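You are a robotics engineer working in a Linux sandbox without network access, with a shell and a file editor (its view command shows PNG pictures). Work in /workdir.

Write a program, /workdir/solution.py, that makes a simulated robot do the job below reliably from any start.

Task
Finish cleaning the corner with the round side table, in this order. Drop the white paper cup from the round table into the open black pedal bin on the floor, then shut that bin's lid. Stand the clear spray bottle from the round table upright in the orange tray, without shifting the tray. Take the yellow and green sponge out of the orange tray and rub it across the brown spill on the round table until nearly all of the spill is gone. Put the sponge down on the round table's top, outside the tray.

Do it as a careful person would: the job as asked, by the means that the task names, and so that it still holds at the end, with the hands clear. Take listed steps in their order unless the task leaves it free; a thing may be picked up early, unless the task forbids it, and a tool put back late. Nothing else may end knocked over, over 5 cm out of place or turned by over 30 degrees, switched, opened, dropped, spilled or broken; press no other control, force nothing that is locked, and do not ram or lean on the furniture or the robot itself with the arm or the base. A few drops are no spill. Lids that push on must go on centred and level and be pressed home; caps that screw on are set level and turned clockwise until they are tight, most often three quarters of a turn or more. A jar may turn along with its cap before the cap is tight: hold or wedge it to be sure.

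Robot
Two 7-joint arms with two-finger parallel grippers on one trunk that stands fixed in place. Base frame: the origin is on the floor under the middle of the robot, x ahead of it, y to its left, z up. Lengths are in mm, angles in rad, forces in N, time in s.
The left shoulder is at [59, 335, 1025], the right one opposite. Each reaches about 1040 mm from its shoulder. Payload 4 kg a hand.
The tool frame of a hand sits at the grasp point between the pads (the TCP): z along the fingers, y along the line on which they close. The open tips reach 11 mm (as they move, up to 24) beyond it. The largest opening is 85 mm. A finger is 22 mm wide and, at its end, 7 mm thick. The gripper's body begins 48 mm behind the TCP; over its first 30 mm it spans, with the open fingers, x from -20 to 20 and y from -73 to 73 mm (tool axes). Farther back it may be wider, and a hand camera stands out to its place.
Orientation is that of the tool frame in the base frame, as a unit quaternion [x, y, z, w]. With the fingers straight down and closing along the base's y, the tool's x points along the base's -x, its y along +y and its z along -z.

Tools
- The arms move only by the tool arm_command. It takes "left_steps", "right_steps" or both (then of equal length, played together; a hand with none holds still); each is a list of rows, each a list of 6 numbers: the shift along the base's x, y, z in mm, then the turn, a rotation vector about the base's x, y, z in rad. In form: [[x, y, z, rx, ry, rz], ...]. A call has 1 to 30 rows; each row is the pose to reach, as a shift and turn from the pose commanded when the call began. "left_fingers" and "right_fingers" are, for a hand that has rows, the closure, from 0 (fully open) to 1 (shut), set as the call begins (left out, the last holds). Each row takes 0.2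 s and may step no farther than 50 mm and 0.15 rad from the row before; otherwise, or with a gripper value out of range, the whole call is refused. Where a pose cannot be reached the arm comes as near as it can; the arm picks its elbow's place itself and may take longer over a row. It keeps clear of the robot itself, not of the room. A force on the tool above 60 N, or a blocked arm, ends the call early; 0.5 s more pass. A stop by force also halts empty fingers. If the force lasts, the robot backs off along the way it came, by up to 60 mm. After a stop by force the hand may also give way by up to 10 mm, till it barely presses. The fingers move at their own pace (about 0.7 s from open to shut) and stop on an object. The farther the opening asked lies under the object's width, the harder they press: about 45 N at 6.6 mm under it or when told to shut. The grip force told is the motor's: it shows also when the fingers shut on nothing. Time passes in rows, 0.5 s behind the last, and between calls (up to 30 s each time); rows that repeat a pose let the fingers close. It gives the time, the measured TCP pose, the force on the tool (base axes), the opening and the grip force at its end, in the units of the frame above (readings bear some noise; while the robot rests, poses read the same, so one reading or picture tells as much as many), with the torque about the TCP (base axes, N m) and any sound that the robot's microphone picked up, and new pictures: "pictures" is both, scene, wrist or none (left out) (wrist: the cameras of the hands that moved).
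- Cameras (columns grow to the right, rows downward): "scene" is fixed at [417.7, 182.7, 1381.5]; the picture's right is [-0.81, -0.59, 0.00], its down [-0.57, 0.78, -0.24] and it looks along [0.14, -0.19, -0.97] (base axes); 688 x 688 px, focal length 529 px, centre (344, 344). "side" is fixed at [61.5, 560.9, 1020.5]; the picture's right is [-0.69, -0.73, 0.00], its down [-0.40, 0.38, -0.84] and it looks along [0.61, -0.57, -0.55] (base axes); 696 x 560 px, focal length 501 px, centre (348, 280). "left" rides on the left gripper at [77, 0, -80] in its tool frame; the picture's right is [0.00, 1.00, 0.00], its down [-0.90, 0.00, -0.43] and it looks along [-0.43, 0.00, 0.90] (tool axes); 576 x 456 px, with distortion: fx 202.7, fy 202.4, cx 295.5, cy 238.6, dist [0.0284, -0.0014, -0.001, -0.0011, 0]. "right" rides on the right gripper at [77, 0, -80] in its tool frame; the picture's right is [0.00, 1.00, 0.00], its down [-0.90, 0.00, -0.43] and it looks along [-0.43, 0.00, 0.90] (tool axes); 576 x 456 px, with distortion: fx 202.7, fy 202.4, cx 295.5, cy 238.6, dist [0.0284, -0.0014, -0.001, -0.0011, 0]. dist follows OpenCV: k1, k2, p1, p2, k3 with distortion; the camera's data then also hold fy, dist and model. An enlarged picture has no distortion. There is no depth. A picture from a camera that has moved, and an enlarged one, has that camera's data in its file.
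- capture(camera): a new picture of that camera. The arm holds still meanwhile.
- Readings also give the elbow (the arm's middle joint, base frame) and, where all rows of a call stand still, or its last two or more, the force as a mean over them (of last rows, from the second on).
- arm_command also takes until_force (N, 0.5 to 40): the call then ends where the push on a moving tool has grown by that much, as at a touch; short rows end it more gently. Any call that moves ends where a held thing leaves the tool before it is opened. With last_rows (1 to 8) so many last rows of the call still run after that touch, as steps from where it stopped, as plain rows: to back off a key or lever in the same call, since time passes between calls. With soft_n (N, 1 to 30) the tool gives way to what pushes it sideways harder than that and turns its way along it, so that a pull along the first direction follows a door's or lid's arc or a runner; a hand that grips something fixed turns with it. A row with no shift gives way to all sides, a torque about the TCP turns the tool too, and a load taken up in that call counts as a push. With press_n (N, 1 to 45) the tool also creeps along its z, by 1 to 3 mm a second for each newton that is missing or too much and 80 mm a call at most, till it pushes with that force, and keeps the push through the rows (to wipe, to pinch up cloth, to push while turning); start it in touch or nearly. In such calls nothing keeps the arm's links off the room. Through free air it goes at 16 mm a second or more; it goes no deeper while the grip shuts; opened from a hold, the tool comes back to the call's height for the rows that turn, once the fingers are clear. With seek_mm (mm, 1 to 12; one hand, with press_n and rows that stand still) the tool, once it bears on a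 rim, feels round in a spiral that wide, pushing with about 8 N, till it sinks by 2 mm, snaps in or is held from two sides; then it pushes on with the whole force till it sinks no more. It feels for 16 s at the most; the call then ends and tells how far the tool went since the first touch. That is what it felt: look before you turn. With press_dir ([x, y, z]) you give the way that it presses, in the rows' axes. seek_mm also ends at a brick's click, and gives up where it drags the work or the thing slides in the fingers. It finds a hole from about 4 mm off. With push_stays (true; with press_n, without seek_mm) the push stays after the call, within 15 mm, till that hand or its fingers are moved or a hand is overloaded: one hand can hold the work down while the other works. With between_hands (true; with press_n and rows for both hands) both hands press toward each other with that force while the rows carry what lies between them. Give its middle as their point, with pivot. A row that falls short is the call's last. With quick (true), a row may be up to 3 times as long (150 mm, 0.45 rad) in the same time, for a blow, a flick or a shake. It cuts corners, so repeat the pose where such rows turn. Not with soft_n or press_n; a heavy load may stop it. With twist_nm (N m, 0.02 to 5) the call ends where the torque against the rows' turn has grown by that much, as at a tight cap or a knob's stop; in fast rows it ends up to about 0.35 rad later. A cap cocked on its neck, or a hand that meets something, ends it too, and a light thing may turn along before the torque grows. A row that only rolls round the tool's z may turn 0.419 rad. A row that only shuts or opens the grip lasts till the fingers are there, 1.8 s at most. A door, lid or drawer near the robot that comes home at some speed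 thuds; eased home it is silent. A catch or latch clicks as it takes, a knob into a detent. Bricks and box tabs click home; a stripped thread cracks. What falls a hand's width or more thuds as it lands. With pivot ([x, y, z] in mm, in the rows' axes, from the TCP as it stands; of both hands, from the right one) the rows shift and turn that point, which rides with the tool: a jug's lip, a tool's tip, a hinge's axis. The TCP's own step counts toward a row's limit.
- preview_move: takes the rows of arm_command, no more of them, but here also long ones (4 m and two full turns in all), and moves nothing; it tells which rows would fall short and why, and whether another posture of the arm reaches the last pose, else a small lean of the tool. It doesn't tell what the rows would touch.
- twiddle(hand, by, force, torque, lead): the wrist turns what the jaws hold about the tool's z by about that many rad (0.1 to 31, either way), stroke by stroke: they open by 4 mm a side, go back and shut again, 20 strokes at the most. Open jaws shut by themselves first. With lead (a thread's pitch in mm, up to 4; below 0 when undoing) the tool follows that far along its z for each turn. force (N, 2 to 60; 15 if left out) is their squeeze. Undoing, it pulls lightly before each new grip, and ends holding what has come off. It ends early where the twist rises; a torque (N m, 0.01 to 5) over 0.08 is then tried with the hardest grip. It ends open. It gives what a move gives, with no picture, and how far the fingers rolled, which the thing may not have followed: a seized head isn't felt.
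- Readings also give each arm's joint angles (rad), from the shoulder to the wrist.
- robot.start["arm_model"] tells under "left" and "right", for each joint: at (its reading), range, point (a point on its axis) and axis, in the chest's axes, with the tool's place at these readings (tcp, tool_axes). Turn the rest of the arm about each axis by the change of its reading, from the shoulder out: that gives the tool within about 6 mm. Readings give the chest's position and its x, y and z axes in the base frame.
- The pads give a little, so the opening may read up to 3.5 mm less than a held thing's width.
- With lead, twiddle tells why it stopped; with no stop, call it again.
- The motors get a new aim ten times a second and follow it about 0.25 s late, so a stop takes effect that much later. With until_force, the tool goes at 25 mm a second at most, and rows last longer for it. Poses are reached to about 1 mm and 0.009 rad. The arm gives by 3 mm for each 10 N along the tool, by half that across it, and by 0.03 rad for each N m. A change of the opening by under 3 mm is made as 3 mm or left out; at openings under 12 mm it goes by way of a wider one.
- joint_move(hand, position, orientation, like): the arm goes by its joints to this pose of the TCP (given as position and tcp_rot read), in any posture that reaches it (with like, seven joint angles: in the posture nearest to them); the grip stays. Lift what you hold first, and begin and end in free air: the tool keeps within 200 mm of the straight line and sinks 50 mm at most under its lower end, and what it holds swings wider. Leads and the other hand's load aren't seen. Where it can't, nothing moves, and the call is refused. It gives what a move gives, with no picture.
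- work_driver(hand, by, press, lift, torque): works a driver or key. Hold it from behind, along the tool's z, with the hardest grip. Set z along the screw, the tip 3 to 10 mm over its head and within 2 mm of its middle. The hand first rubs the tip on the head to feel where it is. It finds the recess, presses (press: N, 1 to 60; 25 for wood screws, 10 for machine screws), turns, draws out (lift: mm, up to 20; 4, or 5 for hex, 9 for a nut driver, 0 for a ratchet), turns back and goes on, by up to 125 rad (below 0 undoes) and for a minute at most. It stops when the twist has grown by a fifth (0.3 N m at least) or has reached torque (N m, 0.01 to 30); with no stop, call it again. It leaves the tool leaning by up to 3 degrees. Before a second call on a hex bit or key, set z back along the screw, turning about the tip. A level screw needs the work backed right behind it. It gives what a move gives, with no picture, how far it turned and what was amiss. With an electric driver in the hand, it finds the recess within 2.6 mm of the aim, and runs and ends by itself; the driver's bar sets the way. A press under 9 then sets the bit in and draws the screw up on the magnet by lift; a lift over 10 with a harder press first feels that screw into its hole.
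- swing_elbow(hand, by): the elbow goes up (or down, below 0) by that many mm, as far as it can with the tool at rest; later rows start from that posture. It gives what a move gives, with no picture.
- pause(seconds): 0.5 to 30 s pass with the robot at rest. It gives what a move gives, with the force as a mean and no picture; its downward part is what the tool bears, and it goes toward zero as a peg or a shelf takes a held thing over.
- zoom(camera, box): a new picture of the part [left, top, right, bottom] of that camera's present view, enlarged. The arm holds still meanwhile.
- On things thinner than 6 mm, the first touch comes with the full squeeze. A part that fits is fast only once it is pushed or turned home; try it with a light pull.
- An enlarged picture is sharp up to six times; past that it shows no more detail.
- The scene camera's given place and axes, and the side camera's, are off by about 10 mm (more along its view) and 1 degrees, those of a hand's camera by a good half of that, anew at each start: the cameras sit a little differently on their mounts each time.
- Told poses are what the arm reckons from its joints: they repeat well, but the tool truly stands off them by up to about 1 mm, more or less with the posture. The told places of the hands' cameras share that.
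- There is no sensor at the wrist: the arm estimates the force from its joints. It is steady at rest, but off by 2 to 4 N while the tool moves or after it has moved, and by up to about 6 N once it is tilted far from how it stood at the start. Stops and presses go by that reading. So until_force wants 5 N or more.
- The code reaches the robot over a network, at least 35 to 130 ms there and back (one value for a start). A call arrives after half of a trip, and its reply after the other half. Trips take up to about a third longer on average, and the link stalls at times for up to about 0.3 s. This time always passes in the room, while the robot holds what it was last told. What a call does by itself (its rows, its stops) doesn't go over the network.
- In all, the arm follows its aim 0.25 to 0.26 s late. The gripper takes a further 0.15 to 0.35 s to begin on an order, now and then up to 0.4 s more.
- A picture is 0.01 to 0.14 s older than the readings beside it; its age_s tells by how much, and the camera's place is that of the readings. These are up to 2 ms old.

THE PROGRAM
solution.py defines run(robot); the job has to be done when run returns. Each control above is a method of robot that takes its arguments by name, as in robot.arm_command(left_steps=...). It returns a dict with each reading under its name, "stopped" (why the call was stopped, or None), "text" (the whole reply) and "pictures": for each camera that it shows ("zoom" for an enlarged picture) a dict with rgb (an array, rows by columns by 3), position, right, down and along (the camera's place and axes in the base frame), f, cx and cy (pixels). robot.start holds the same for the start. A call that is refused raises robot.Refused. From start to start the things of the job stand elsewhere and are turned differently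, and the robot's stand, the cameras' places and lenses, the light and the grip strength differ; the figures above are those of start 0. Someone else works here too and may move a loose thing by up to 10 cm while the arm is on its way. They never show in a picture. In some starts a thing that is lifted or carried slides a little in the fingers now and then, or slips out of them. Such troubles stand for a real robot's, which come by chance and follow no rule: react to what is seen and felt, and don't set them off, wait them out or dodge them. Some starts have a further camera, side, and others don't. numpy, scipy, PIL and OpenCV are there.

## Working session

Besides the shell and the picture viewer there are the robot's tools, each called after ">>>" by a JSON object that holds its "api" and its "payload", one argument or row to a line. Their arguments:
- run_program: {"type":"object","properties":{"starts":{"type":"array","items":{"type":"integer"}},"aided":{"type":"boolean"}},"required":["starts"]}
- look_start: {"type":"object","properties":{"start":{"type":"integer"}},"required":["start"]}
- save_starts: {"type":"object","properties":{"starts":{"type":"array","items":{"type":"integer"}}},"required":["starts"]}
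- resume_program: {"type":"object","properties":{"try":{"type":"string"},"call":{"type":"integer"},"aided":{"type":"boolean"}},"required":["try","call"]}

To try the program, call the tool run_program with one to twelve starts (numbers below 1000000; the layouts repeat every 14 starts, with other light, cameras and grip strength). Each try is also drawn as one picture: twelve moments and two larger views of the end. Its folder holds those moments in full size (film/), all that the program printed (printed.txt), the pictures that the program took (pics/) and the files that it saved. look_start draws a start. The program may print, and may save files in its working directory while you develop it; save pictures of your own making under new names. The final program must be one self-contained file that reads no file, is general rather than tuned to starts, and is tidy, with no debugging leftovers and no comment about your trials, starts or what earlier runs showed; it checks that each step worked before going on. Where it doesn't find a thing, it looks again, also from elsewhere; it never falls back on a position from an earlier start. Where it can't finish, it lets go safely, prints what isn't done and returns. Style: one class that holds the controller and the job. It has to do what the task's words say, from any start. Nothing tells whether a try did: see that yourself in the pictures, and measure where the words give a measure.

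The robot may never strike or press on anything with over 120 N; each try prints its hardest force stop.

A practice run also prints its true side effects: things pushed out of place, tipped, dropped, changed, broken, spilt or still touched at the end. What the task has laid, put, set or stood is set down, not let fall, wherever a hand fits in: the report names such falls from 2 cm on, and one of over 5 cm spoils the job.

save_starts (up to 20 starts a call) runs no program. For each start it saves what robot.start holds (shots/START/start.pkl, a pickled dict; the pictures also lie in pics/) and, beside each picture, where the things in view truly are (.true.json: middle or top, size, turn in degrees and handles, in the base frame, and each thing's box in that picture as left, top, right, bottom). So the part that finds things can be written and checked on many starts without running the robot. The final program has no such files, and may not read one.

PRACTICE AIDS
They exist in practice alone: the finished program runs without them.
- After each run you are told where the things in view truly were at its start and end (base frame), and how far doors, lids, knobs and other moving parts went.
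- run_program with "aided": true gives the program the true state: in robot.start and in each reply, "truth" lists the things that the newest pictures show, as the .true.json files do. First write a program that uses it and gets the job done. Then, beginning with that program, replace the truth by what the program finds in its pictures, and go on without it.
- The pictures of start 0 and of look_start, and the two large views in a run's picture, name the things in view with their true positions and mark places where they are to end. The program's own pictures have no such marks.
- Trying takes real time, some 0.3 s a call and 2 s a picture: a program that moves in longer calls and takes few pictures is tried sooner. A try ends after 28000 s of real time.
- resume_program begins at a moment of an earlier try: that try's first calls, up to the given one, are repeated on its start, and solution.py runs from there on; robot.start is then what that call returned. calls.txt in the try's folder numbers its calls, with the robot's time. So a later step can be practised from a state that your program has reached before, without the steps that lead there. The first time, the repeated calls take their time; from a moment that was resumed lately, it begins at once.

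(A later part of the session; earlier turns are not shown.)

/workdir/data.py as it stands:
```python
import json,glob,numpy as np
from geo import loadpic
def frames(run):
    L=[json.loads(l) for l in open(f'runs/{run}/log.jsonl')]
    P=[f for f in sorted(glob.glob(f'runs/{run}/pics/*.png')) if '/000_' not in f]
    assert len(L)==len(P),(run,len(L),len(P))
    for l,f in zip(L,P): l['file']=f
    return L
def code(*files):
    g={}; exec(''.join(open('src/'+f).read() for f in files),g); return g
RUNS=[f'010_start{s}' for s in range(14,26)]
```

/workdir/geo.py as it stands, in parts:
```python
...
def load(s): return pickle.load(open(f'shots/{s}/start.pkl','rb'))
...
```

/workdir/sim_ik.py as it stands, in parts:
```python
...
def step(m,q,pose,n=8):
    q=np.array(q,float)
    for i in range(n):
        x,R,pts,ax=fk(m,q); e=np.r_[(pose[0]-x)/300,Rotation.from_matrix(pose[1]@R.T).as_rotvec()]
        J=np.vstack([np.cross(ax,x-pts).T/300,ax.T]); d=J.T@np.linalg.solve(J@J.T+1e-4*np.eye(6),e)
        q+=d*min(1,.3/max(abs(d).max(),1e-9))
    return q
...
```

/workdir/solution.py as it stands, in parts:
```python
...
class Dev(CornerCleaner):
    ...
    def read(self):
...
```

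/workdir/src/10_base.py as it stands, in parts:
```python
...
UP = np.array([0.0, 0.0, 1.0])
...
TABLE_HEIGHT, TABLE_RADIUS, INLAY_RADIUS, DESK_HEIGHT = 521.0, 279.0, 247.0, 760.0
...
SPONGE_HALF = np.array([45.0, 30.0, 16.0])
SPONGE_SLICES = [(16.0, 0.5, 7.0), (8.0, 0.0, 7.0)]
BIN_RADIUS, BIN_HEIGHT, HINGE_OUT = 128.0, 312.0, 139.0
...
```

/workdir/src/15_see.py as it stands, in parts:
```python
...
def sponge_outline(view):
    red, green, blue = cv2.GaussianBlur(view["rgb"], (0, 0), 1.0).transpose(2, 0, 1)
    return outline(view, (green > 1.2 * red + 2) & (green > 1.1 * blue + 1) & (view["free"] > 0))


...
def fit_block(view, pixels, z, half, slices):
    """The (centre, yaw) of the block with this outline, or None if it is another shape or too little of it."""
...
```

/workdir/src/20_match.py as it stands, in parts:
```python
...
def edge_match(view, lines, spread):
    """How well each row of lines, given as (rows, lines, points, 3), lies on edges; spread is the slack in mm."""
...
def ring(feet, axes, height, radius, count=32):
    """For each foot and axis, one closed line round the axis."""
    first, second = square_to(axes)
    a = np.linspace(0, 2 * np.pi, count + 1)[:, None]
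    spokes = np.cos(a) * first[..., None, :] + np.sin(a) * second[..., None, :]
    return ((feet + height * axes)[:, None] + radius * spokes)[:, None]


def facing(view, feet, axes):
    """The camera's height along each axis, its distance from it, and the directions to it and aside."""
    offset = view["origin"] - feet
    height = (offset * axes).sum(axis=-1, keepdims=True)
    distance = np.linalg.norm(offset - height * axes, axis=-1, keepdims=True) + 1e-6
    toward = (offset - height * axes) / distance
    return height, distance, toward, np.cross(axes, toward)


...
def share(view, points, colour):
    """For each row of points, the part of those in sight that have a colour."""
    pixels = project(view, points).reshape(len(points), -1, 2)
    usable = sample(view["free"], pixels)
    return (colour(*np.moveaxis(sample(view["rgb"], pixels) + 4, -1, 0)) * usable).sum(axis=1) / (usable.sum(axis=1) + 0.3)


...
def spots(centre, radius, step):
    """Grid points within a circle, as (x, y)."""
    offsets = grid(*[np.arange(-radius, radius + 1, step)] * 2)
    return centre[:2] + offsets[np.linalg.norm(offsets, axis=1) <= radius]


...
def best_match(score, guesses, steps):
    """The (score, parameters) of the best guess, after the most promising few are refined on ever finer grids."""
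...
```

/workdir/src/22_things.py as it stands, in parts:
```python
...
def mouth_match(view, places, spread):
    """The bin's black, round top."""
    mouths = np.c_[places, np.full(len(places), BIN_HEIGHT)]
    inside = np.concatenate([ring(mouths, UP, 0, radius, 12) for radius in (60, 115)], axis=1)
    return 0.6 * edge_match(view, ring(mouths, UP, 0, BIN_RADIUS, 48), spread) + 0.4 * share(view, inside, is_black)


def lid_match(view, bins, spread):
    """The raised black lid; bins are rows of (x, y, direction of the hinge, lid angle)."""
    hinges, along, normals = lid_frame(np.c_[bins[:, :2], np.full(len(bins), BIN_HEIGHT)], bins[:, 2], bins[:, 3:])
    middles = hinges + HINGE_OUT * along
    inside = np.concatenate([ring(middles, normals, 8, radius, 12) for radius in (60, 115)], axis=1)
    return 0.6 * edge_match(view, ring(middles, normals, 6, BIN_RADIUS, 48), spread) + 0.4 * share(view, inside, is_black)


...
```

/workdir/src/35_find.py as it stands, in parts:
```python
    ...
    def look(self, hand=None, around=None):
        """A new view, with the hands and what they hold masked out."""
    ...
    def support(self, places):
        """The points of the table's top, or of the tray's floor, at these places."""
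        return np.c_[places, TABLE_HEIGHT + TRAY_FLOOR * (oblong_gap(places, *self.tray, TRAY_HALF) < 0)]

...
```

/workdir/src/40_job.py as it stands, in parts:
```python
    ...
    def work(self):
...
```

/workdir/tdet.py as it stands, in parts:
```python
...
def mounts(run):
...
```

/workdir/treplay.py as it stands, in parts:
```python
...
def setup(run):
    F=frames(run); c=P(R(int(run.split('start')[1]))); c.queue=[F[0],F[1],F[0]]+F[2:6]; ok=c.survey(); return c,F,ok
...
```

View /workdir/v/a.png

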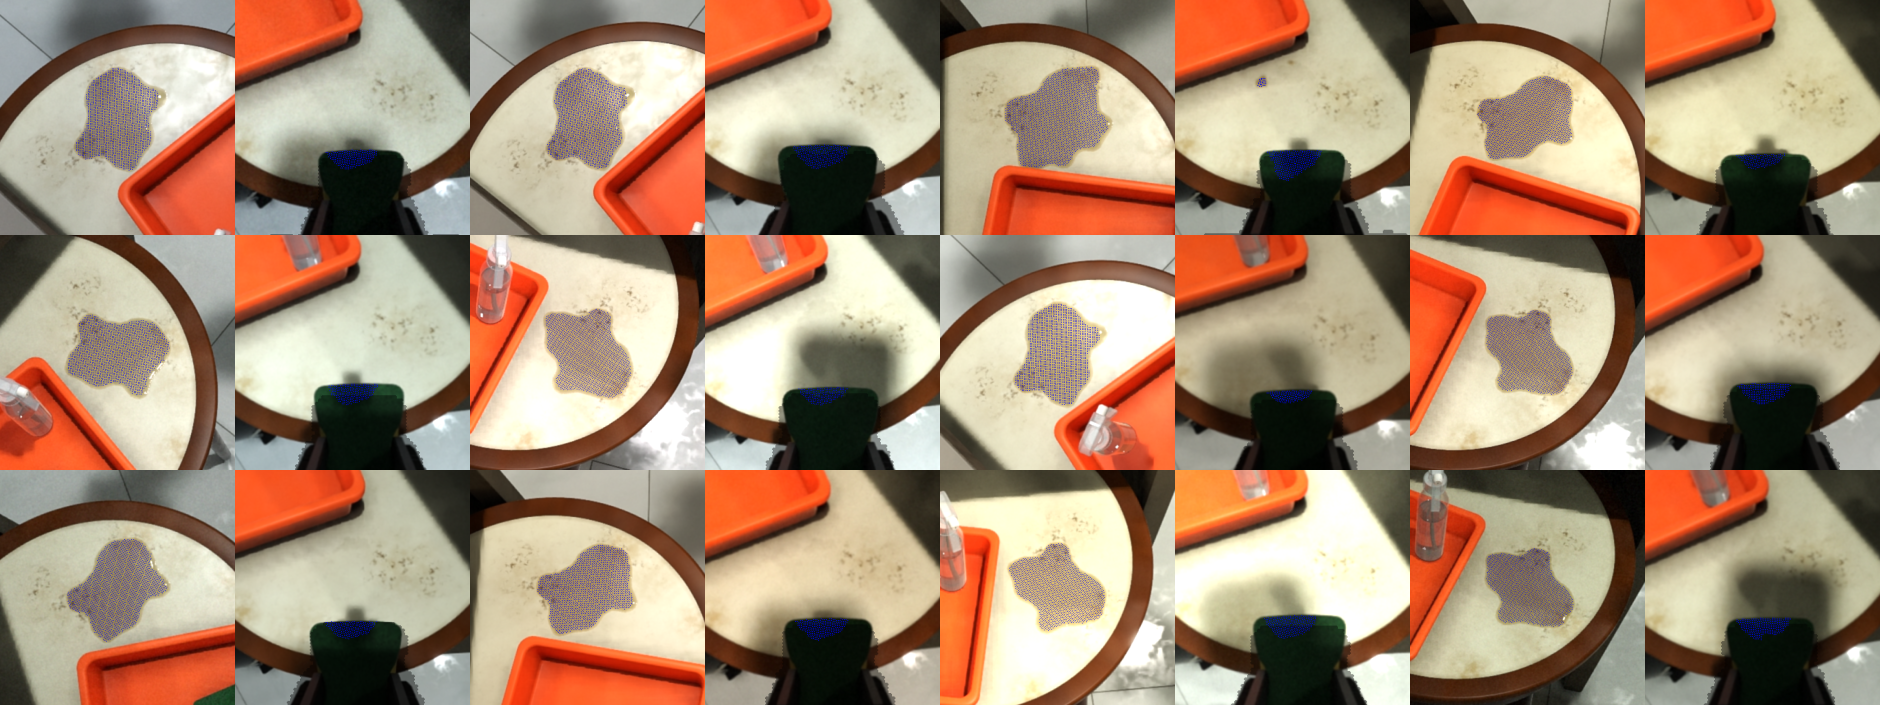

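```bash
cd /workdir; python3 - <<'E'
s=open('src/20_match.py').read()
s=s.replace('''def facing(''','''def disc_outline(view, middles, normals, back, front, count):
    """The line that bounds a thick disc in the view; back and front are (height, radius) of its two rims."""
    low, high = (ring(middles, normals, *rim, count) for rim in (back, front))
    rim_in_sight = ((low - middles[:, None, None]) * (view["origin"] - low)).sum(axis=-1, keepdims=True) > 0
    front_in_sight = ((view["origin"] - middles) * normals).sum(axis=-1) > 0
    return np.where(rim_in_sight == front_in_sight[:, None, None, None], low, high)


def facing(''')
open('src/20_match.py','w').write(s)
s=open('src/22_things.py').read()
s=s.replace("ring(mouths, UP, 0, BIN_RADIUS, 48)","ring(mouths, UP, 0, BIN_RADIUS - 4, 48)")
s=s.replace('''    return 0.6 * edge_match(view, ring(middles, normals, 6, BIN_RADIUS, 48), spread) + 0.4 * share(view, inside, is_black)''','''    border = disc_outline(view, middles, normals, (1.5, BIN_RADIUS), (14.5, BIN_RADIUS - 3.3), 48)
    return 0.6 * edge_match(view, border, spread) + 0.4 * share(view, inside, is_black)''')
open('src/22_things.py','w').write(s)
E
python3 treplay.py | cut -c1-190
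cat > src/dev_log.py <<'E'


def log(*a):
    with open('dev.txt','a') as f: print(*a,file=f)
class Dev(CornerCleaner):
    T={}
    def command(self, hand, rows, **options):
        ok=super().command(hand, rows, **options); o=self.state
        extra=[l[:110] for l in o['text'].split('\n') if l and not l.startswith(('left_','right_','chest','clock','left joints','right joints'))]
        import inspect
        who=[f.function for f in inspect.stack(0)[1:8] if f.function not in('follow','work','run','succeeds','<genexpr>','<listcomp>','st')][:3]
        log(hand[0],o['clock'],len(rows),'/'.join(who),np.round(o[hand+'_position']).astype(int),np.round(o[hand+'_joint angles'],2).tolist(),'F',o[hand+'_wrist_force'],'w',o[hand+'_grip_width'],o[hand+'_grasp_force'],extra or '')
        return ok
    def travel(self,hand,goal,step=35.):
        ok=super().travel(hand,goal,step)
        if not ok: log('TRAVEL FAILED',hand,goal[0].round(),self.state['stopped'])
        return ok
    def succeeds(self,step,*a):
        def st():
            r=step(*a)
            if not a or not r: log('STEP',step.__name__,r)
            return r
        return super().succeeds(st)
    def picture(self,hand,around):
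        import json,inspect
        p=super().picture(hand,around)
        with open('log.jsonl','a') as f: f.write(json.dumps({'cam':hand or 'scene','who':[f.function for f in inspect.stack(0)[2:6]],'T':{},'mounts':{k:v.tolist() for k,v in self.mounts.items()},'state':{k:v for k,v in self.state.items() if k.startswith(('left_','right_'))},'load':{h:None if v is None else v.tolist() for h,v in self.load.items()}})+'\n')
        return p
def _wrap(name,attr):
    def f(self,hand=None):
        r=getattr(CornerCleaner,name)(self,hand); v=getattr(self,attr)
        if attr=='remains': v=None if v is None else (len(v),len(self.spill))
        log('  ',name,hand,bool(r),None if v is None else [np.round(x,1).tolist() for x in v]); return r
    f.__name__=name; setattr(Dev,name,f)
for n,a in (('find_cup','cup'),('find_bottle','bottle'),('find_sponge','sponge'),('find_bin','bin'),('find_tray','tray'),('find_table','table'),('find_spill','remains'),('cup_in_bin','bin')): _wrap(n,a)

def run(robot):
    c=Dev(robot); c.work()
E
cat > build.sh <<'E'
#!/bin/bash
# ./build.sh [last file: default src/50_run.py]
cd /workdir; cat src/10_base.py src/15_see.py src/20_match.py src/22_things.py src/30_arm.py src/35_find.py src/40_job.py "${1:-src/50_run.py}" > solution.py; python3 -m py_compile solution.py
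E
./build.sh src/dev_log.py; wc -l solution.py
```

```text
14 True 2.0 table [-0.9  0.2] desk 45.7 edge 0.5 | binr:1 1 96 -10 bins:1 2 98 0 cup 1 oncup 0 binl:1 2 98 1 cup 1 bins:1 2 0 -305 oncup 0 tray 1 spill 1 1934 spill 1 230 empty 0
15 True 2.1 table [-1.1  1. ] desk 45.4 edge 1.6 | binr:1 4 96 -8 bins:1 2 98 2 cup 1 oncup 0 binl:1 2 98 2 cup 1 bins:1 2 0 -306 oncup 0 tray 1 spill 1 1910 spill 1 320 empty 0
16 True 2.1 table [ 0.3 -1.5] desk 47.3 edge 1.4 | binr:1 1 98 -3 bins:1 5 98 1 cup 1 oncup 0 binl:1 2 98 0 cup 1 bins:1 2 0 -306 oncup 0 tray 1 spill 1 2447 spill 1 367 empty 0
17 True 2.1 table [ 0.8 -1. ] desk 46.5 edge 0.9 | binr:1 2 96 -10 bins:1 3 98 -2 cup 1 oncup 0 binl:1 3 97 -2 cup 1 bins:1 3 0 -306 oncup 0 tray 1 spill 1 1981 spill 1 161 empty 0
18 True 2.3 table [ 2.4 -1.2] desk 48.5 edge 3.8 | binr:1 3 97 -1 bins:1 6 98 3 cup 1 oncup 0 binl:1 1 98 1 cup 1 bins:1 1 0 -305 oncup 0 tray 1 spill 1 1896 spill 1 244 empty 0
19 True 2.1 table [0.9 1.4] desk 46.1 edge -3.2 | binr:1 2 96 -10 bins:1 1 98 -3 cup 1 oncup 0 binl:1 3 97 -3 cup 1 bins:1 3 0 -306 oncup 0 tray 1 spill 1 1990 spill 1 198 empty 0
20 True 2.1 table [1.2 1.1] desk 46.9 edge 3.1 | binr:1 4 95 -9 bins:1 2 98 2 cup 1 oncup 0 binl:1 2 98 2 cup 1 bins:1 2 0 -304 oncup 0 tray 1 spill 1 1870 spill 1 135 empty 0
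21 True 2.1 table [-1.1  0.1] desk 45.9 edge 1.7 | binr:1 1 98 1 bins:1 1 97 -2 cup 1 oncup 0 binl:1 1 98 -0 cup 1 bins:1 1 0 -307 oncup 0 tray 1 spill 1 1972 spill 1 259 empty 0
22 True 2.0 table [-1.1 -0.3] desk 45.1 edge -1.3 | MISS 16 find_cup bins:1 4 98 -3 cup 0 oncup 0 binl:1 0 97 -3 cup 0 bins:1 0 0 -306 oncup 0 tray 1 spill 1 1936 spill 1 210 empty 0
23 True 2.0 table [ 0.9 -1.4] desk 46.8 edge -2.3 | binr:1 2 98 -2 bins:1 6 98 -3 cup 1 oncup 0 binl:1 1 97 -4 cup 1 bins:1 1 0 -307 oncup 0 tray 1 spill 1 1946 spill 1 253 empty 0
24 True 2.4 table [1.8 0. ] desk 48.1 edge 2.8 | binr:1 4 95 -11 bins:1 7 97 -1 cup 1 oncup 0 binl:1 4 97 -3 cup 1 bins:1 4 0 -303 oncup 0 tray 1 spill 1 1921 spill 1 288 empty 0
25 True 2.1 table [0.1 1.1] desk 45.3 edge 0.0 | binr:1 3 95 -9 bins:1 2 99 0 cup 1 oncup 0 binl:1 1 97 -3 cup 1 bins:1 1 0 -306 oncup 0 tray 1 spill 1 1966 spill 1 261 empty 0
1332 solution.py
```

>>> {"api": "run_program", "payload": {
  "starts": [28,30,36,39]
}}

```text
start 28: the program ran to its end; ended at 649 s after 479 calls; force stops 0; side effects: none; picture: runs/013_start28/film.png
truly, at the start (base frame, mm): used paper cup middle [580.0, -124.0, 556.0], turned -56.0 degrees; inner pail middle [536.0, 225.0, 173.0], turned -42.0 degrees; floor bin lid middle [653.0, 355.0, 427.0], turned to 98.0 degrees (shut 0.0, open 98.0); spray bottle middle [672.0, -332.0, 593.0], turned -45.0 degrees; orange tray top [800.0, -36.0, 524.0], turned -57.0 degrees; sponge middle [767.0, 14.0, 540.0]; round side table top [675.0, -220.0, 521.0], turned -45.0 degrees; clear spray bottle trigger middle [653.0, -313.0, 672.0], turned to -0.0 degrees (shut 0.0, open 20.0); spray head middle [666.0, -326.0, 618.0], turned -45.0 degrees; plastic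 tray middle [800.0, -36.0, 543.0], turned -57.0 degrees
truly, at the end (base frame, mm): used paper cup middle [550.0, 264.0, 79.0], turned -12.0 degrees; inner pail middle [536.0, 225.0, 173.0], turned -42.0 degrees; floor bin lid middle [549.0, 240.0, 331.0], turned to -0.0 degrees (shut 0.0, open 98.0); spray bottle middle [723.0, -12.0, 596.0], turned -19.0 degrees; orange tray top [807.0, -29.0, 524.0], turned -58.0 degrees; sponge middle [763.0, 21.0, 557.0]; round side table top [675.0, -220.0, 521.0], turned -45.0 degrees
truly, parts that move: floor bin lid turns from 0 (shut) to 98 (open) degrees: 98 at the start, -0 to 98 on the way, -0 at the end; clear spray bottle trigger turns from 0 (shut) to 20 (open) degrees: -0 at the start, -0 to -0 on the way, -0 at the end; floor bin pail handle turns from 0 (shut) to 180 (open) degrees: -0 at the start, -0 to -0 on the way, -0 at the end; floor bin pedal turns from 0 (shut) to 10 (open) degrees: -0 at the start, -0 to -0 on the way, -0 at the end
Not done: wiping up the spill; putting the sponge down on the table

start 30: the program ran to its end; ended at 339 s after 229 calls; force stops 0; side effects: spray tipped; picture: runs/013_start30/film.png
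truly, at the start (base frame, mm): used paper cup middle [772.0, -243.0, 556.0], turned -127.0 degrees; inner pail middle [571.0, 260.0, 173.0], turned -42.0 degrees; floor bin lid middle [688.0, 390.0, 427.0], turned to 98.0 degrees (shut 0.0, open 98.0); spray bottle middle [707.0, -297.0, 593.0], turned -45.0 degrees; orange tray top [835.0, -1.0, 524.0], turned -57.0 degrees; sponge middle [802.0, 50.0, 540.0]; round side table top [710.0, -185.0, 521.0], turned -45.0 degrees; clear spray bottle trigger middle [688.0, -278.0, 672.0], turned to -0.0 degrees (shut 0.0, open 20.0); spray head middle [701.0, -291.0, 618.0], turned -45.0 degrees
truly, at the end (base frame, mm): used paper cup middle [609.0, 283.0, 79.0], turned -63.0 degrees; inner pail middle [571.0, 260.0, 173.0], turned -42.0 degrees; floor bin lid middle [585.0, 275.0, 331.0], turned to -0.0 degrees (shut 0.0, open 98.0); spray bottle middle [853.0, -242.0, 543.0], turned -160.0 degrees; orange tray top [857.0, 10.0, 524.0], turned -49.0 degrees; sponge middle [700.0, -174.0, 537.0]; round side table top [710.0, -185.0, 521.0], turned -45.0 degrees
truly, parts that move: floor bin lid turns from 0 (shut) to 98 (open) degrees: 98 at the start, -0 to 98 on the way, -0 at the end; clear spray bottle trigger turns from 0 (shut) to 20 (open) degrees: -0 at the start, -0 to -0 on the way, -0 at the end; floor bin pail handle turns from 0 (shut) to 180 (open) degrees: -0 at the start, -0 to -0 on the way, -0 at the end; floor bin pedal turns from 0 (shut) to 10 (open) degrees: -0 at the start, -0 to -0 on the way, -0 at the end
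Not done: standing the bottle in the tray

start 36: the program ran to its end; ended at 147 s after 108 calls; force stops 0; side effects: none; picture: runs/013_start36/film.png
truly, at the start (base frame, mm): used paper cup middle [619.0, -90.0, 556.0], turned -32.0 degrees; inner pail middle [571.0, 260.0, 173.0], turned -42.0 degrees; floor bin lid middle [688.0, 390.0, 427.0], turned to 98.0 degrees (shut 0.0, open 98.0); spray bottle middle [707.0, -297.0, 593.0], turned -45.0 degrees; orange tray top [835.0, 0.0, 524.0], turned -57.0 degrees; sponge middle [802.0, 50.0, 540.0]; round side table top [710.0, -185.0, 521.0], turned -45.0 degrees; clear spray bottle trigger middle [689.0, -278.0, 672.0], turned to -0.0 degrees (shut 0.0, open 20.0); spray head middle [701.0, -291.0, 618.0], turned -45.0 degrees; plastic tray middle [835.0, 0.0, 543.0], turned -57.0 degrees
truly, at the end (base frame, mm): used paper cup middle [611.0, 277.0, 79.0], turned -39.0 degrees; inner pail middle [571.0, 260.0, 173.0], turned -42.0 degrees; floor bin lid middle [584.0, 275.0, 331.0], turned to -0.0 degrees (shut 0.0, open 98.0); spray bottle middle [759.0, 24.0, 596.0], turned -18.0 degrees; orange tray top [847.0, 10.0, 524.0], turned -60.0 degrees; sponge middle [837.0, 79.0, 540.0]; round side table top [710.0, -185.0, 521.0], turned -45.0 degrees
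truly, parts that move: floor bin lid turns from 0 (shut) to 98 (open) degrees: 98 at the start, -0 to 98 on the way, -0 at the end; clear spray bottle trigger turns from 0 (shut) to 20 (open) degrees: -0 at the start, -0 to -0 on the way, -0 at the end; floor bin pail handle turns from 0 (shut) to 180 (open) degrees: -0 at the start, -0 to -0 on the way, -0 at the end; floor bin pedal turns from 0 (shut) to 10 (open) degrees: -0 at the start, -0 to -0 on the way, -0 at the end
Not done: wiping up the spill; putting the sponge down on the table

start 39: the program ran to its end; ended at 156 s after 109 calls; force stops 0; side effects: none; picture: runs/013_start39/film.png
truly, at the start (base frame, mm): used paper cup middle [547.0, -155.0, 556.0], turned 61.0 degrees; inner pail middle [501.0, 190.0, 173.0], turned -42.0 degrees; floor bin lid middle [617.0, 320.0, 427.0], turned to 98.0 degrees (shut 0.0, open 98.0); spray bottle middle [637.0, -367.0, 593.0], turned -45.0 degrees; orange tray top [764.0, -71.0, 524.0], turned -57.0 degrees; sponge middle [732.0, -21.0, 540.0]; round side table top [639.0, -256.0, 521.0], turned -45.0 degrees; spray head middle [631.0, -361.0, 618.0], turned -45.0 degrees; clear spray bottle trigger middle [618.0, -349.0, 672.0], turned to -0.0 degrees (shut 0.0, open 20.0); plastic tray middle [764.0, -71.0, 543.0], turned -57.0 degrees; round side table middle [777.0, -203.0, 261.0], turned -45.0 degrees
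truly, at the end (base frame, mm): used paper cup middle [472.0, 223.0, 79.0], turned 38.0 degrees; inner pail middle [501.0, 190.0, 173.0], turned -42.0 degrees; floor bin lid middle [514.0, 204.0, 331.0], turned to -0.0 degrees (shut 0.0, open 98.0); spray bottle middle [690.0, -48.0, 596.0], turned -11.0 degrees; orange tray top [767.0, -69.0, 524.0], turned -57.0 degrees; sponge middle [750.0, -4.0, 540.0]; round side table top [639.0, -256.0, 521.0], turned -45.0 degrees
truly, parts that move: floor bin lid turns from 0 (shut) to 98 (open) degrees: 98 at the start, -0 to 98 on the way, -0 at the end; clear spray bottle trigger turns from 0 (shut) to 20 (open) degrees: -0 at the start, -0 to -0 on the way, -0 at the end; floor bin pail handle turns from 0 (shut) to 180 (open) degrees: -0 at the start, -0 to -0 on the way, -0 at the end; floor bin pedal turns from 0 (shut) to 10 (open) degrees: -0 at the start, -0 to -0 on the way, -0 at the end
Not done: wiping up the spill; putting the sponge down on the table
```

```bash
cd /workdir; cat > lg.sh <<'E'
#!/bin/bash
# lg.sh run [from-pattern] [n]: short log
sed -E 's/ \[[-0-9., ]{30,}\] F/ F/' runs/$1/dev.txt | awk -v p="${2:-.}" 'f||$0~p{f=1;print}' | head -${3:-80} | cut -c1-210
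E
chmod +x lg.sh; ./lg.sh 013_start36 "STEP shut" 70; echo; ./lg.sh 013_start30 "STEP shut" 60
```

```text
STEP shut_the_lid True
   find_bottle None True [[706.8, -295.9, 521.0], [0.0, 0.0, 1.0]]
r 118.5 9 travel/travel/close_in [ 572 -297  651] F [-0.2, 1.7, 1.3] w 85.1 0.1 
   find_bottle right True [[709.2, -297.0, 521.0], [0.0, 0.0, 1.0]]
r 121.9 5 close_in/stand_the_bottle [ 634 -297  629] F [0.2, 2.9, 1.4] w 85.1 0.2 
   find_bottle right True [[708.9, -297.1, 521.0], [0.0, 0.0, 1.0]]
r 124.2 3 close_in/stand_the_bottle [ 670 -298  618] F [0.6, 3.2, 1.9] w 85.1 0.0 
   find_bottle right True [[709.2, -297.4, 521.0], [0.0, 0.0, 1.0]]
r 126.5 3 close_in/stand_the_bottle [ 703 -297  605] F [0.7, 2.5, 4.2] w 85.1 0.1 
   find_bottle right True [[709.3, -297.7, 521.0], [0.0, 0.0, 1.0]]
r 128.2 1 grip/pick_up/stand_the_bottle [ 703 -297  605] F [0.6, 3.4, 3.5] w 40.6 19.6 
r 129.2 2 pick_up/stand_the_bottle [ 704 -297  617] F [-0.8, 2.8, 0.4] w 40.6 19.5 
r 133.8 19 travel/travel/carry [756  23 633] F [0.6, 2.9, 1.0] w 40.6 19.2 
   find_tray right True [[834.9, 0.3, 521.0], -57.0]
r 136.0 6 lower/bring_into_tray/stand_the_bottle [757  23 608] F [-0.5, 3.3, 2.7] w 40.6 20.2 ['stopped in row 6 (right hand): the force on the tool changed by as much as was asked; the commanded pose now l']
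r 137.4 1 grip/let_go/stand_the_bottle [756  22 608] F [-0.3, 2.9, 2.3] w 85.1 0.1 
r 139.1 5 back_off/let_go/stand_the_bottle [676 -19 639] F [2.7, 2.8, 1.5] w 85.1 0.1 
   find_bottle right True [[762.7, 24.9, 524.0], [0.0, 0.0, 1.0]]
r 143.6 18 travel/travel/rest [ 370 -400  841] F [-0.9, 0.3, -1.4] w 85.1 0.0 
STEP stand_the_bottle True
   find_spill None True [1948, 1948]
   find_sponge None True [[837.6, 78.1, 540.0], -43.5]
STEP wipe_the_spill False
   find_spill None True [1949, 1948]
   find_sponge None True [[837.7, 78.1, 540.0], -43.5]
STEP wipe_the_spill False
   find_spill None True [1952, 1948]
   find_sponge None True [[837.6, 78.1, 540.0], -43.6]
STEP wipe_the_spill False
   find_spill None True [1955, 1948]
   find_sponge None True [[837.6, 78.1, 540.0], -43.5]
STEP wipe_the_spill False
   find_spill None True [1949, 1948]
   find_sponge None True [[837.6, 78.1, 540.0], -43.4]
STEP wipe_the_spill False
   find_sponge None True [[837.6, 78.1, 540.0], -43.5]
   find_sponge None True [[837.6, 78.1, 540.0], -43.5]
   find_sponge None True [[837.6, 78.1, 540.0], -43.5]
STEP put_the_sponge_down False
   find_sponge None True [[837.6, 78.1, 540.0], -43.5]
   find_sponge None True [[837.7, 78.1, 540.0], -43.5]
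   find_sponge None True [[837.7, 78.1, 540.0], -43.5]
STEP put_the_sponge_down False
   find_sponge None True [[837.6, 78.1, 540.0], -43.5]
   find_sponge None True [[837.6, 78.1, 540.0], -43.5]
   find_sponge None True [[837.6, 78.2, 540.0], -43.6]
STEP put_the_sponge_down False
   find_sponge None True [[837.6, 78.1, 540.0], -43.5]
   find_sponge None True [[837.6, 78.2, 540.0], -43.5]
   find_sponge None True [[837.6, 78.1, 540.0], -43.5]
STEP put_the_sponge_down False
   find_sponge None True [[837.6, 78.1, 540.0], -43.5]
   find_sponge None True [[837.6, 78.1, 540.0], -43.5]
   find_sponge None True [[837.7, 78.1, 540.0], -43.5]
STEP put_the_sponge_down False

STEP shut_the_lid True
   find_bottle None False None
l 115.1 12 travel/travel/seek [677 118 832] F [-0.9, 1.8, 0.0] w 85.3 0.0 
   find_bottle left False None
l 118.5 8 travel/travel/seek [ 550 -102  830] F [-1.5, 2.8, -0.1] w 85.3 0.0 
   find_bottle left False None
l 123.4 16 travel/travel/rest [370 399 841] F [-0.2, -0.3, 0.6] w 85.3 0.1 
r 125.8 8 travel/travel/seek [ 616 -322  832] F [1.4, -0.9, -1.0] w 85.3 0.0 
   find_bottle right False None
r 129.0 10 travel/travel/seek [552 -76 831] F [2.4, -1.3, -2.0] w 85.3 0.0 
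   find_bottle right False None
r 132.9 11 travel/travel/rest [ 371 -400  839] F [0.1, 0.8, 0.5] w 85.3 0.1 
   find_bottle None False None
STEP stand_the_bottle False
   find_bottle None False None
l 139.3 12 travel/travel/seek [679 116 831] F [-1.4, 2.0, 1.1] w 85.3 0.1 
   find_bottle left False None
l 142.6 8 travel/travel/seek [ 548 -100  831] F [-0.1, 1.4, 0.2] w 85.3 0.0 
   find_bottle left False None
l 147.5 16 travel/travel/rest [370 398 840] F [-0.4, 0.7, 0.7] w 85.3 0.1 
r 150.6 8 travel/travel/seek [ 615 -323  831] F [1.2, -0.3, -2.3] w 85.3 0.0 
   find_bottle right False None
r 154.2 8 travel/travel/seek [553 -77 830] F [1.9, -0.3, -1.5] w 85.3 0.1 
   find_bottle right False None
r 157.3 11 travel/travel/rest [ 370 -400  840] F [-1.8, 0.8, -0.1] w 85.3 0.1 
   find_bottle None False None
STEP stand_the_bottle False
   find_bottle None False None
l 165.3 12 travel/travel/seek [678 118 831] F [-0.3, 2.4, 0.9] w 85.3 0.1 
   find_bottle left False None
l 168.6 8 travel/travel/seek [ 550 -102  831] F [-0.4, 0.7, 0.2] w 85.3 0.2 
   find_bottle left False None
l 172.9 16 travel/travel/rest [370 401 841] F [0.1, -1.3, 1.1] w 85.3 0.1 
r 178.1 8 travel/travel/seek [ 616 -322  831] F [2.0, -1.3, -2.2] w 85.3 0.0 
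   find_bottle right False None
r 180.9 8 travel/travel/seek [553 -78 831] F [2.6, -2.0, -0.9] w 85.3 0.1 
   find_bottle right False None
r 184.1 11 travel/travel/rest [ 369 -399  840] F [-0.8, 0.1, 0.5] w 85.3 0.1 
   find_bottle None False None
STEP stand_the_bottle False
   find_bottle None False None
l 190.7 12 travel/travel/seek [679 116 831] F [-1.6, 3.9, 0.5] w 85.3 0.0 
   find_bottle left False None
l 193.3 8 travel/travel/seek [ 548 -102  831] F [0.1, 2.3, 0.3] w 85.3 0.0 
   find_bottle left False None
l 198.2 16 travel/travel/rest [370 400 839] F [0.5, 1.0, 0.6] w 85.3 0.1 
r 200.5 8 travel/travel/seek [ 617 -322  831] F [0.9, -0.6, -1.7] w 85.3 0.0 
   find_bottle right False None
r 203.4 8 travel/travel/seek [552 -77 832] F [2.4, -1.0, -1.0] w 85.3 0.0 
   find_bottle right False None
r 206.5 11 travel/travel/rest [ 369 -400  839] F [-1.2, 0.7, -0.3] w 85.3 0.1 
   find_bottle None False None
STEP stand_the_bottle False
   find_bottle None False None
l 213.7 12 travel/travel/seek [678 118 832] F [-0.4, 1.5, 0.0] w 85.3 0.0 
   find_bottle left False None
l 217.4 10 travel/travel/seek [ 549 -102  830] F [0.2, 3.1, 1.5] w 85.3 0.0 
   find_bottle left False None
l 221.7 16 travel/travel/rest [370 400 840] F [0.4, 0.2, 0.1] w 85.3 0.0 
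r 227.3 8 travel/travel/seek [ 616 -322  832] F [0.7, -0.7, -1.7] w 85.3 0.1 
```

View /workdir/runs/013_start36/film.png

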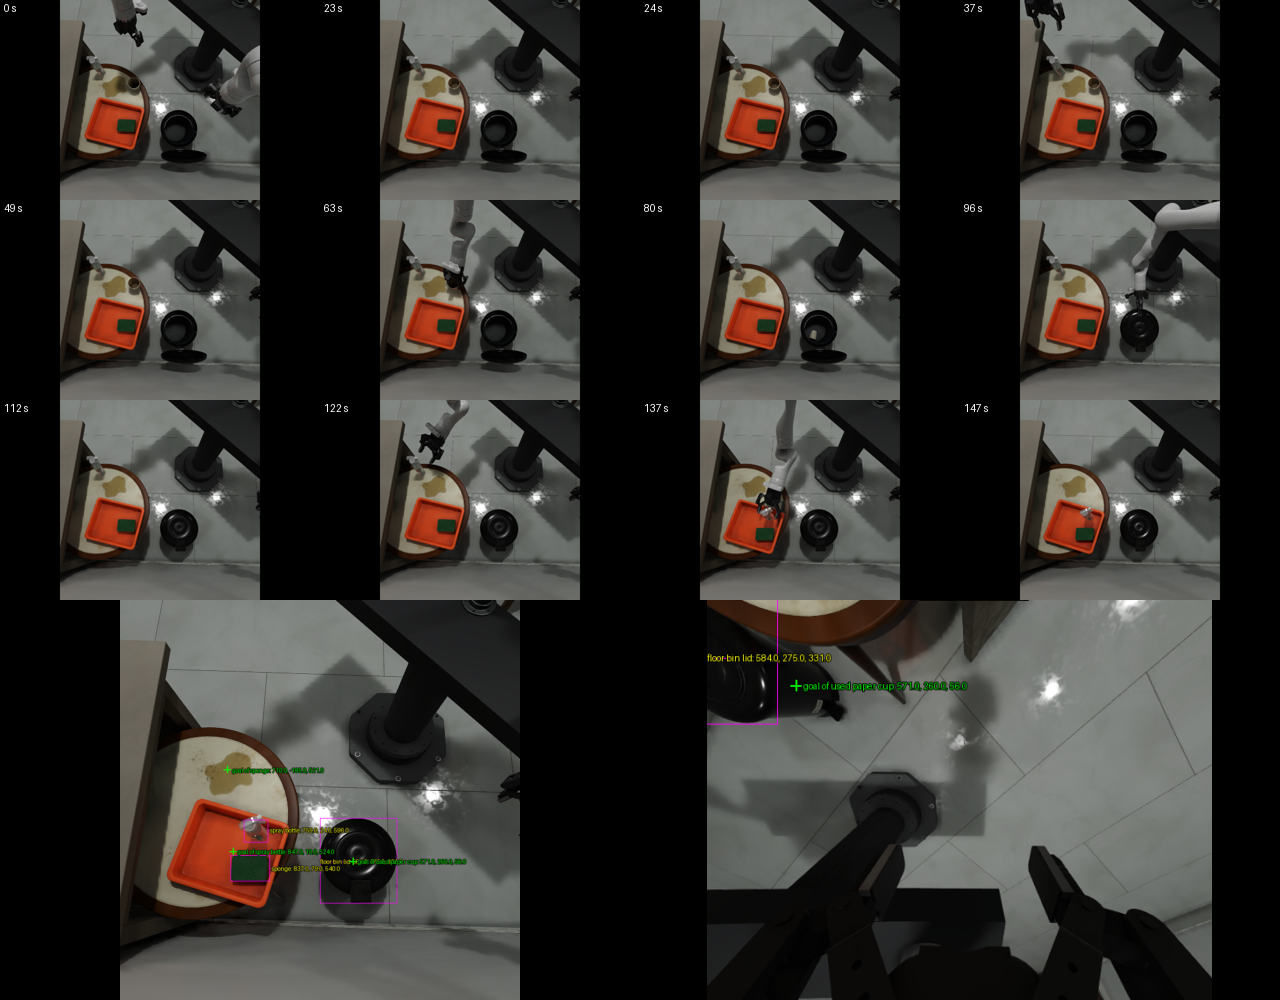

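```bash
cd /workdir; cat > t12.py <<'E'
from treplay import *
# false-positive rates of the standing templates in every recorded frame
for run in RUNS:
    c,F,ok=setup(run); rowb=[]; rowc=[]; rows=[]
    for k,l in enumerate(F[6:],6):
        if l['who'][1] not in('find_cup','find_bottle','find_sponge'): continue
        hand=None if l['cam']=='scene' else l['cam']; c.queue=[l]; v=c.look(hand)
        for name,fn,h,row in(('spray bottle',bottle_match,72.5,rowb),('used paper cup',cup_match,35,rowc)):
            tf=np.array(l['T'][name]['centre'])-h*UP
            s,x=best_match(lambda p,sp:fn(v,c.support(p),UP,sp),spots(c.table,TABLE_RADIUS,6),(6,6)); e=np.linalg.norm(x-tf[:2])
            if e>15: row.append((round(s,2),l['cam'][0]+str(k),int(e)))
        r=fit_block(v,sponge_outline(v),538.5,SPONGE_HALF[:2],SPONGE_SLICES)
        if r is not None and np.linalg.norm((r[0]-l['T']['sponge']['centre'])[:2])>6: rows.append((k,int(np.linalg.norm((r[0]-l['T']['sponge']['centre'])[:2]))))
    print(run[-2:],'bottle',sorted(rowb)[::-1][:4],'cup',sorted(rowc)[::-1][:3],'sponge',rows)
E
python3 t12.py | sed 's/np.float64//g'; ./lg.sh 013_start30 "STEP survey" 22;  grep -n "stopped\|FAILED\|False" runs/013_start39/dev.txt | head -5 | cut -c1-250
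```

```text
14 bottle [((0.53), 'r7', 227), ((0.39), 'r10', 221), ((0.34), 'r9', 303), ((0.34), 'r8', 209)] cup [((0.58), 'l25', 448), ((0.54), 'r30', 460), ((0.54), 'l29', 454)] sponge []
15 bottle [((0.55), 'r7', 211), ((0.35), 'r8', 293), ((0.3), 'r9', 166), ((0.29), 'r10', 205)] cup [((0.66), 'l29', 633), ((0.62), 'l25', 436), ((0.56), 's24', 475)] sponge [(7, 6), (22, 7)]
16 bottle [] cup [((0.58), 'r19', 685), ((0.55), 's24', 574), ((0.55), 'r30', 427)] sponge []
17 bottle [((0.49), 'r7', 230), ((0.36), 'r8', 308), ((0.3), 'r10', 227), ((0.29), 'r9', 275)] cup [((0.72), 'r17', 768), ((0.6), 'l25', 433), ((0.58), 'r30', 441)] sponge []
18 bottle [((0.58), 'r7', 252), ((0.36), 'r9', 312), ((0.32), 'r10', 266), ((0.31), 'r8', 166)] cup [((0.71), 'r17', 702), ((0.62), 'l25', 354), ((0.6), 'l26', 346)] sponge [(8, 6)]
19 bottle [((0.45), 'r7', 220), ((0.39), 'r12', 156), ((0.38), 'r8', 162)] cup [((0.67), 'r19', 762), ((0.6), 'l28', 546), ((0.54), 'l27', 421)] sponge []
20 bottle [((0.56), 'r7', 214), ((0.47), 'r10', 217), ((0.37), 'r9', 291), ((0.34), 'r8', 332)] cup [((0.7), 'r19', 562), ((0.67), 'r22', 406), ((0.64), 'r18', 583)] sponge [(8, 6), (9, 7)]
21 bottle [((0.58), 'r7', 225), ((0.37), 'r8', 282), ((0.31), 'r9', 295), ((0.3), 'r10', 244)] cup [((0.63), 'r32', 460), ((0.61), 'l25', 362), ((0.6), 'r17', 435)] sponge []
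22 bottle [((0.55), 'r12', 235), ((0.54), 'r7', 225), ((0.37), 'r15', 225), ((0.36), 'r13', 211)] cup [((0.61), 'r34', 313), ((0.61), 'l29', 294), ((0.59), 'r21', 351)] sponge []
23 bottle [((0.55), 'r7', 196), ((0.33), 'r10', 212), ((0.32), 'r9', 261)] cup [((0.62), 'r30', 385), ((0.62), 'l26', 367), ((0.62), 'l25', 373)] sponge []
24 bottle [((0.56), 'r12', 206), ((0.55), 'r7', 205), ((0.5), 'r17', 210), ((0.45), 'r18', 136)] cup [((0.66), 'r27', 474), ((0.62), 'l35', 407), ((0.59), 'l36', 242)] sponge [(7, 6), (12, 7)]
25 bottle [((0.57), 'r7', 228), ((0.38), 'r8', 209), ((0.35), 'r9', 299), ((0.33), 'r10', 223)] cup [((0.61), 'r30', 376), ((0.61), 'l25', 364), ((0.59), 'r22', 404)] sponge []
STEP survey True
   find_cup None True [[770.8, -241.8, 521.0], [0.0, 0.0, 1.0]]
r 50.2 11 travel/travel/close_in [ 671 -242  661] F [3.8, -2.4, -2.0] w 85.3 0.0 
   find_cup right True [[770.9, -241.2, 521.0], [0.0, 0.0, 1.0]]
r 53.5 5 close_in/bin_the_cup [ 717 -241  623] F [2.0, -0.2, -1.1] w 85.7 0.0 
   find_cup right True [[771.1, -240.9, 521.0], [0.0, 0.0, 1.0]]
r 55.6 3 close_in/bin_the_cup [ 743 -240  604] F [-0.9, 0.3, 4.0] w 85.3 0.6 
   find_cup right True [[770.9, -241.1, 521.0], [0.0, 0.0, 1.0]]
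r 57.9 3 close_in/bin_the_cup [ 772 -243  576] F [2.6, -1.1, -2.6] w 85.3 0.1 
   find_cup right True [[771.1, -240.9, 521.0], [0.0, 0.0, 1.0]]
r 59.5 1 grip/pick_up/bin_the_cup [ 772 -242  577] F [2.1, -1.8, 1.3] w 57.2 3.0 
r 62.5 2 pick_up/bin_the_cup [ 772 -243  587] F [3.5, -1.4, -1.9] w 56.9 2.7 
r 65.4 24 travel/travel/carry [631 -13 608] F [3.3, -1.9, -3.0] w 56.9 2.5 ['stopped in row 10 (right hand): the held thing left the tool; the commanded pose is now the measured one']
TRAVEL FAILED right [572. 258. 397.] stopped in row 10 (right hand): the held thing left the tool; the commanded pose is now the measured one
r 69.0 14 travel/travel/carry [571 258 398] F [2.6, -1.5, -1.4] w 56.9 2.0 
   find_bin right True [[566.3, 261.0, 312.0], 47.2, 98.6]
r 70.6 1 grip/let_go/bin_the_cup [572 258 398] F [2.1, -1.1, -1.6] w 85.3 0.1 ['heard: thud']
r 72.1 5 back_off/let_go/bin_the_cup [527 206 455] F [2.2, -1.4, -3.2] w 85.3 0.1 
r 77.6 23 travel/travel/rest [ 370 -400  840] F [-0.2, 0.8, -0.7] w 85.3 0.0 
   cup_in_bin None True [[566.3, 261.0, 312.0], 47.2, 98.6]
STEP bin_the_cup True
   find_bin None True [[576.9, 257.7, 312.0], 49.4, 97.6]
38:l 107.5 7 lower/press_lid_home/shut_the_lid [461 143 371] [0.22, 1.71, -0.33, 1.56, 2.32, 0.47, -2.4] F [-1.0, 0.2, 1.7] w 0.0 18.1 ['stopped in row 6 (left hand): the force on the tool changed by as much as was asked; the commanded pose now li']
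57:r 146.4 6 lower/bring_into_tray/stand_the_bottle [688 -48 608] [0.52, 1.55, 0.13, 1.66, -0.03, -1.25, -0.14] F [2.6, -0.9, 1.1] w 41.8 15.1 ['stopped in row 6 (right hand): the force on the tool changed by as much as was asked; the commanded pose 
65:STEP wipe_the_spill False
68:STEP wipe_the_spill False
71:STEP wipe_the_spill False
```

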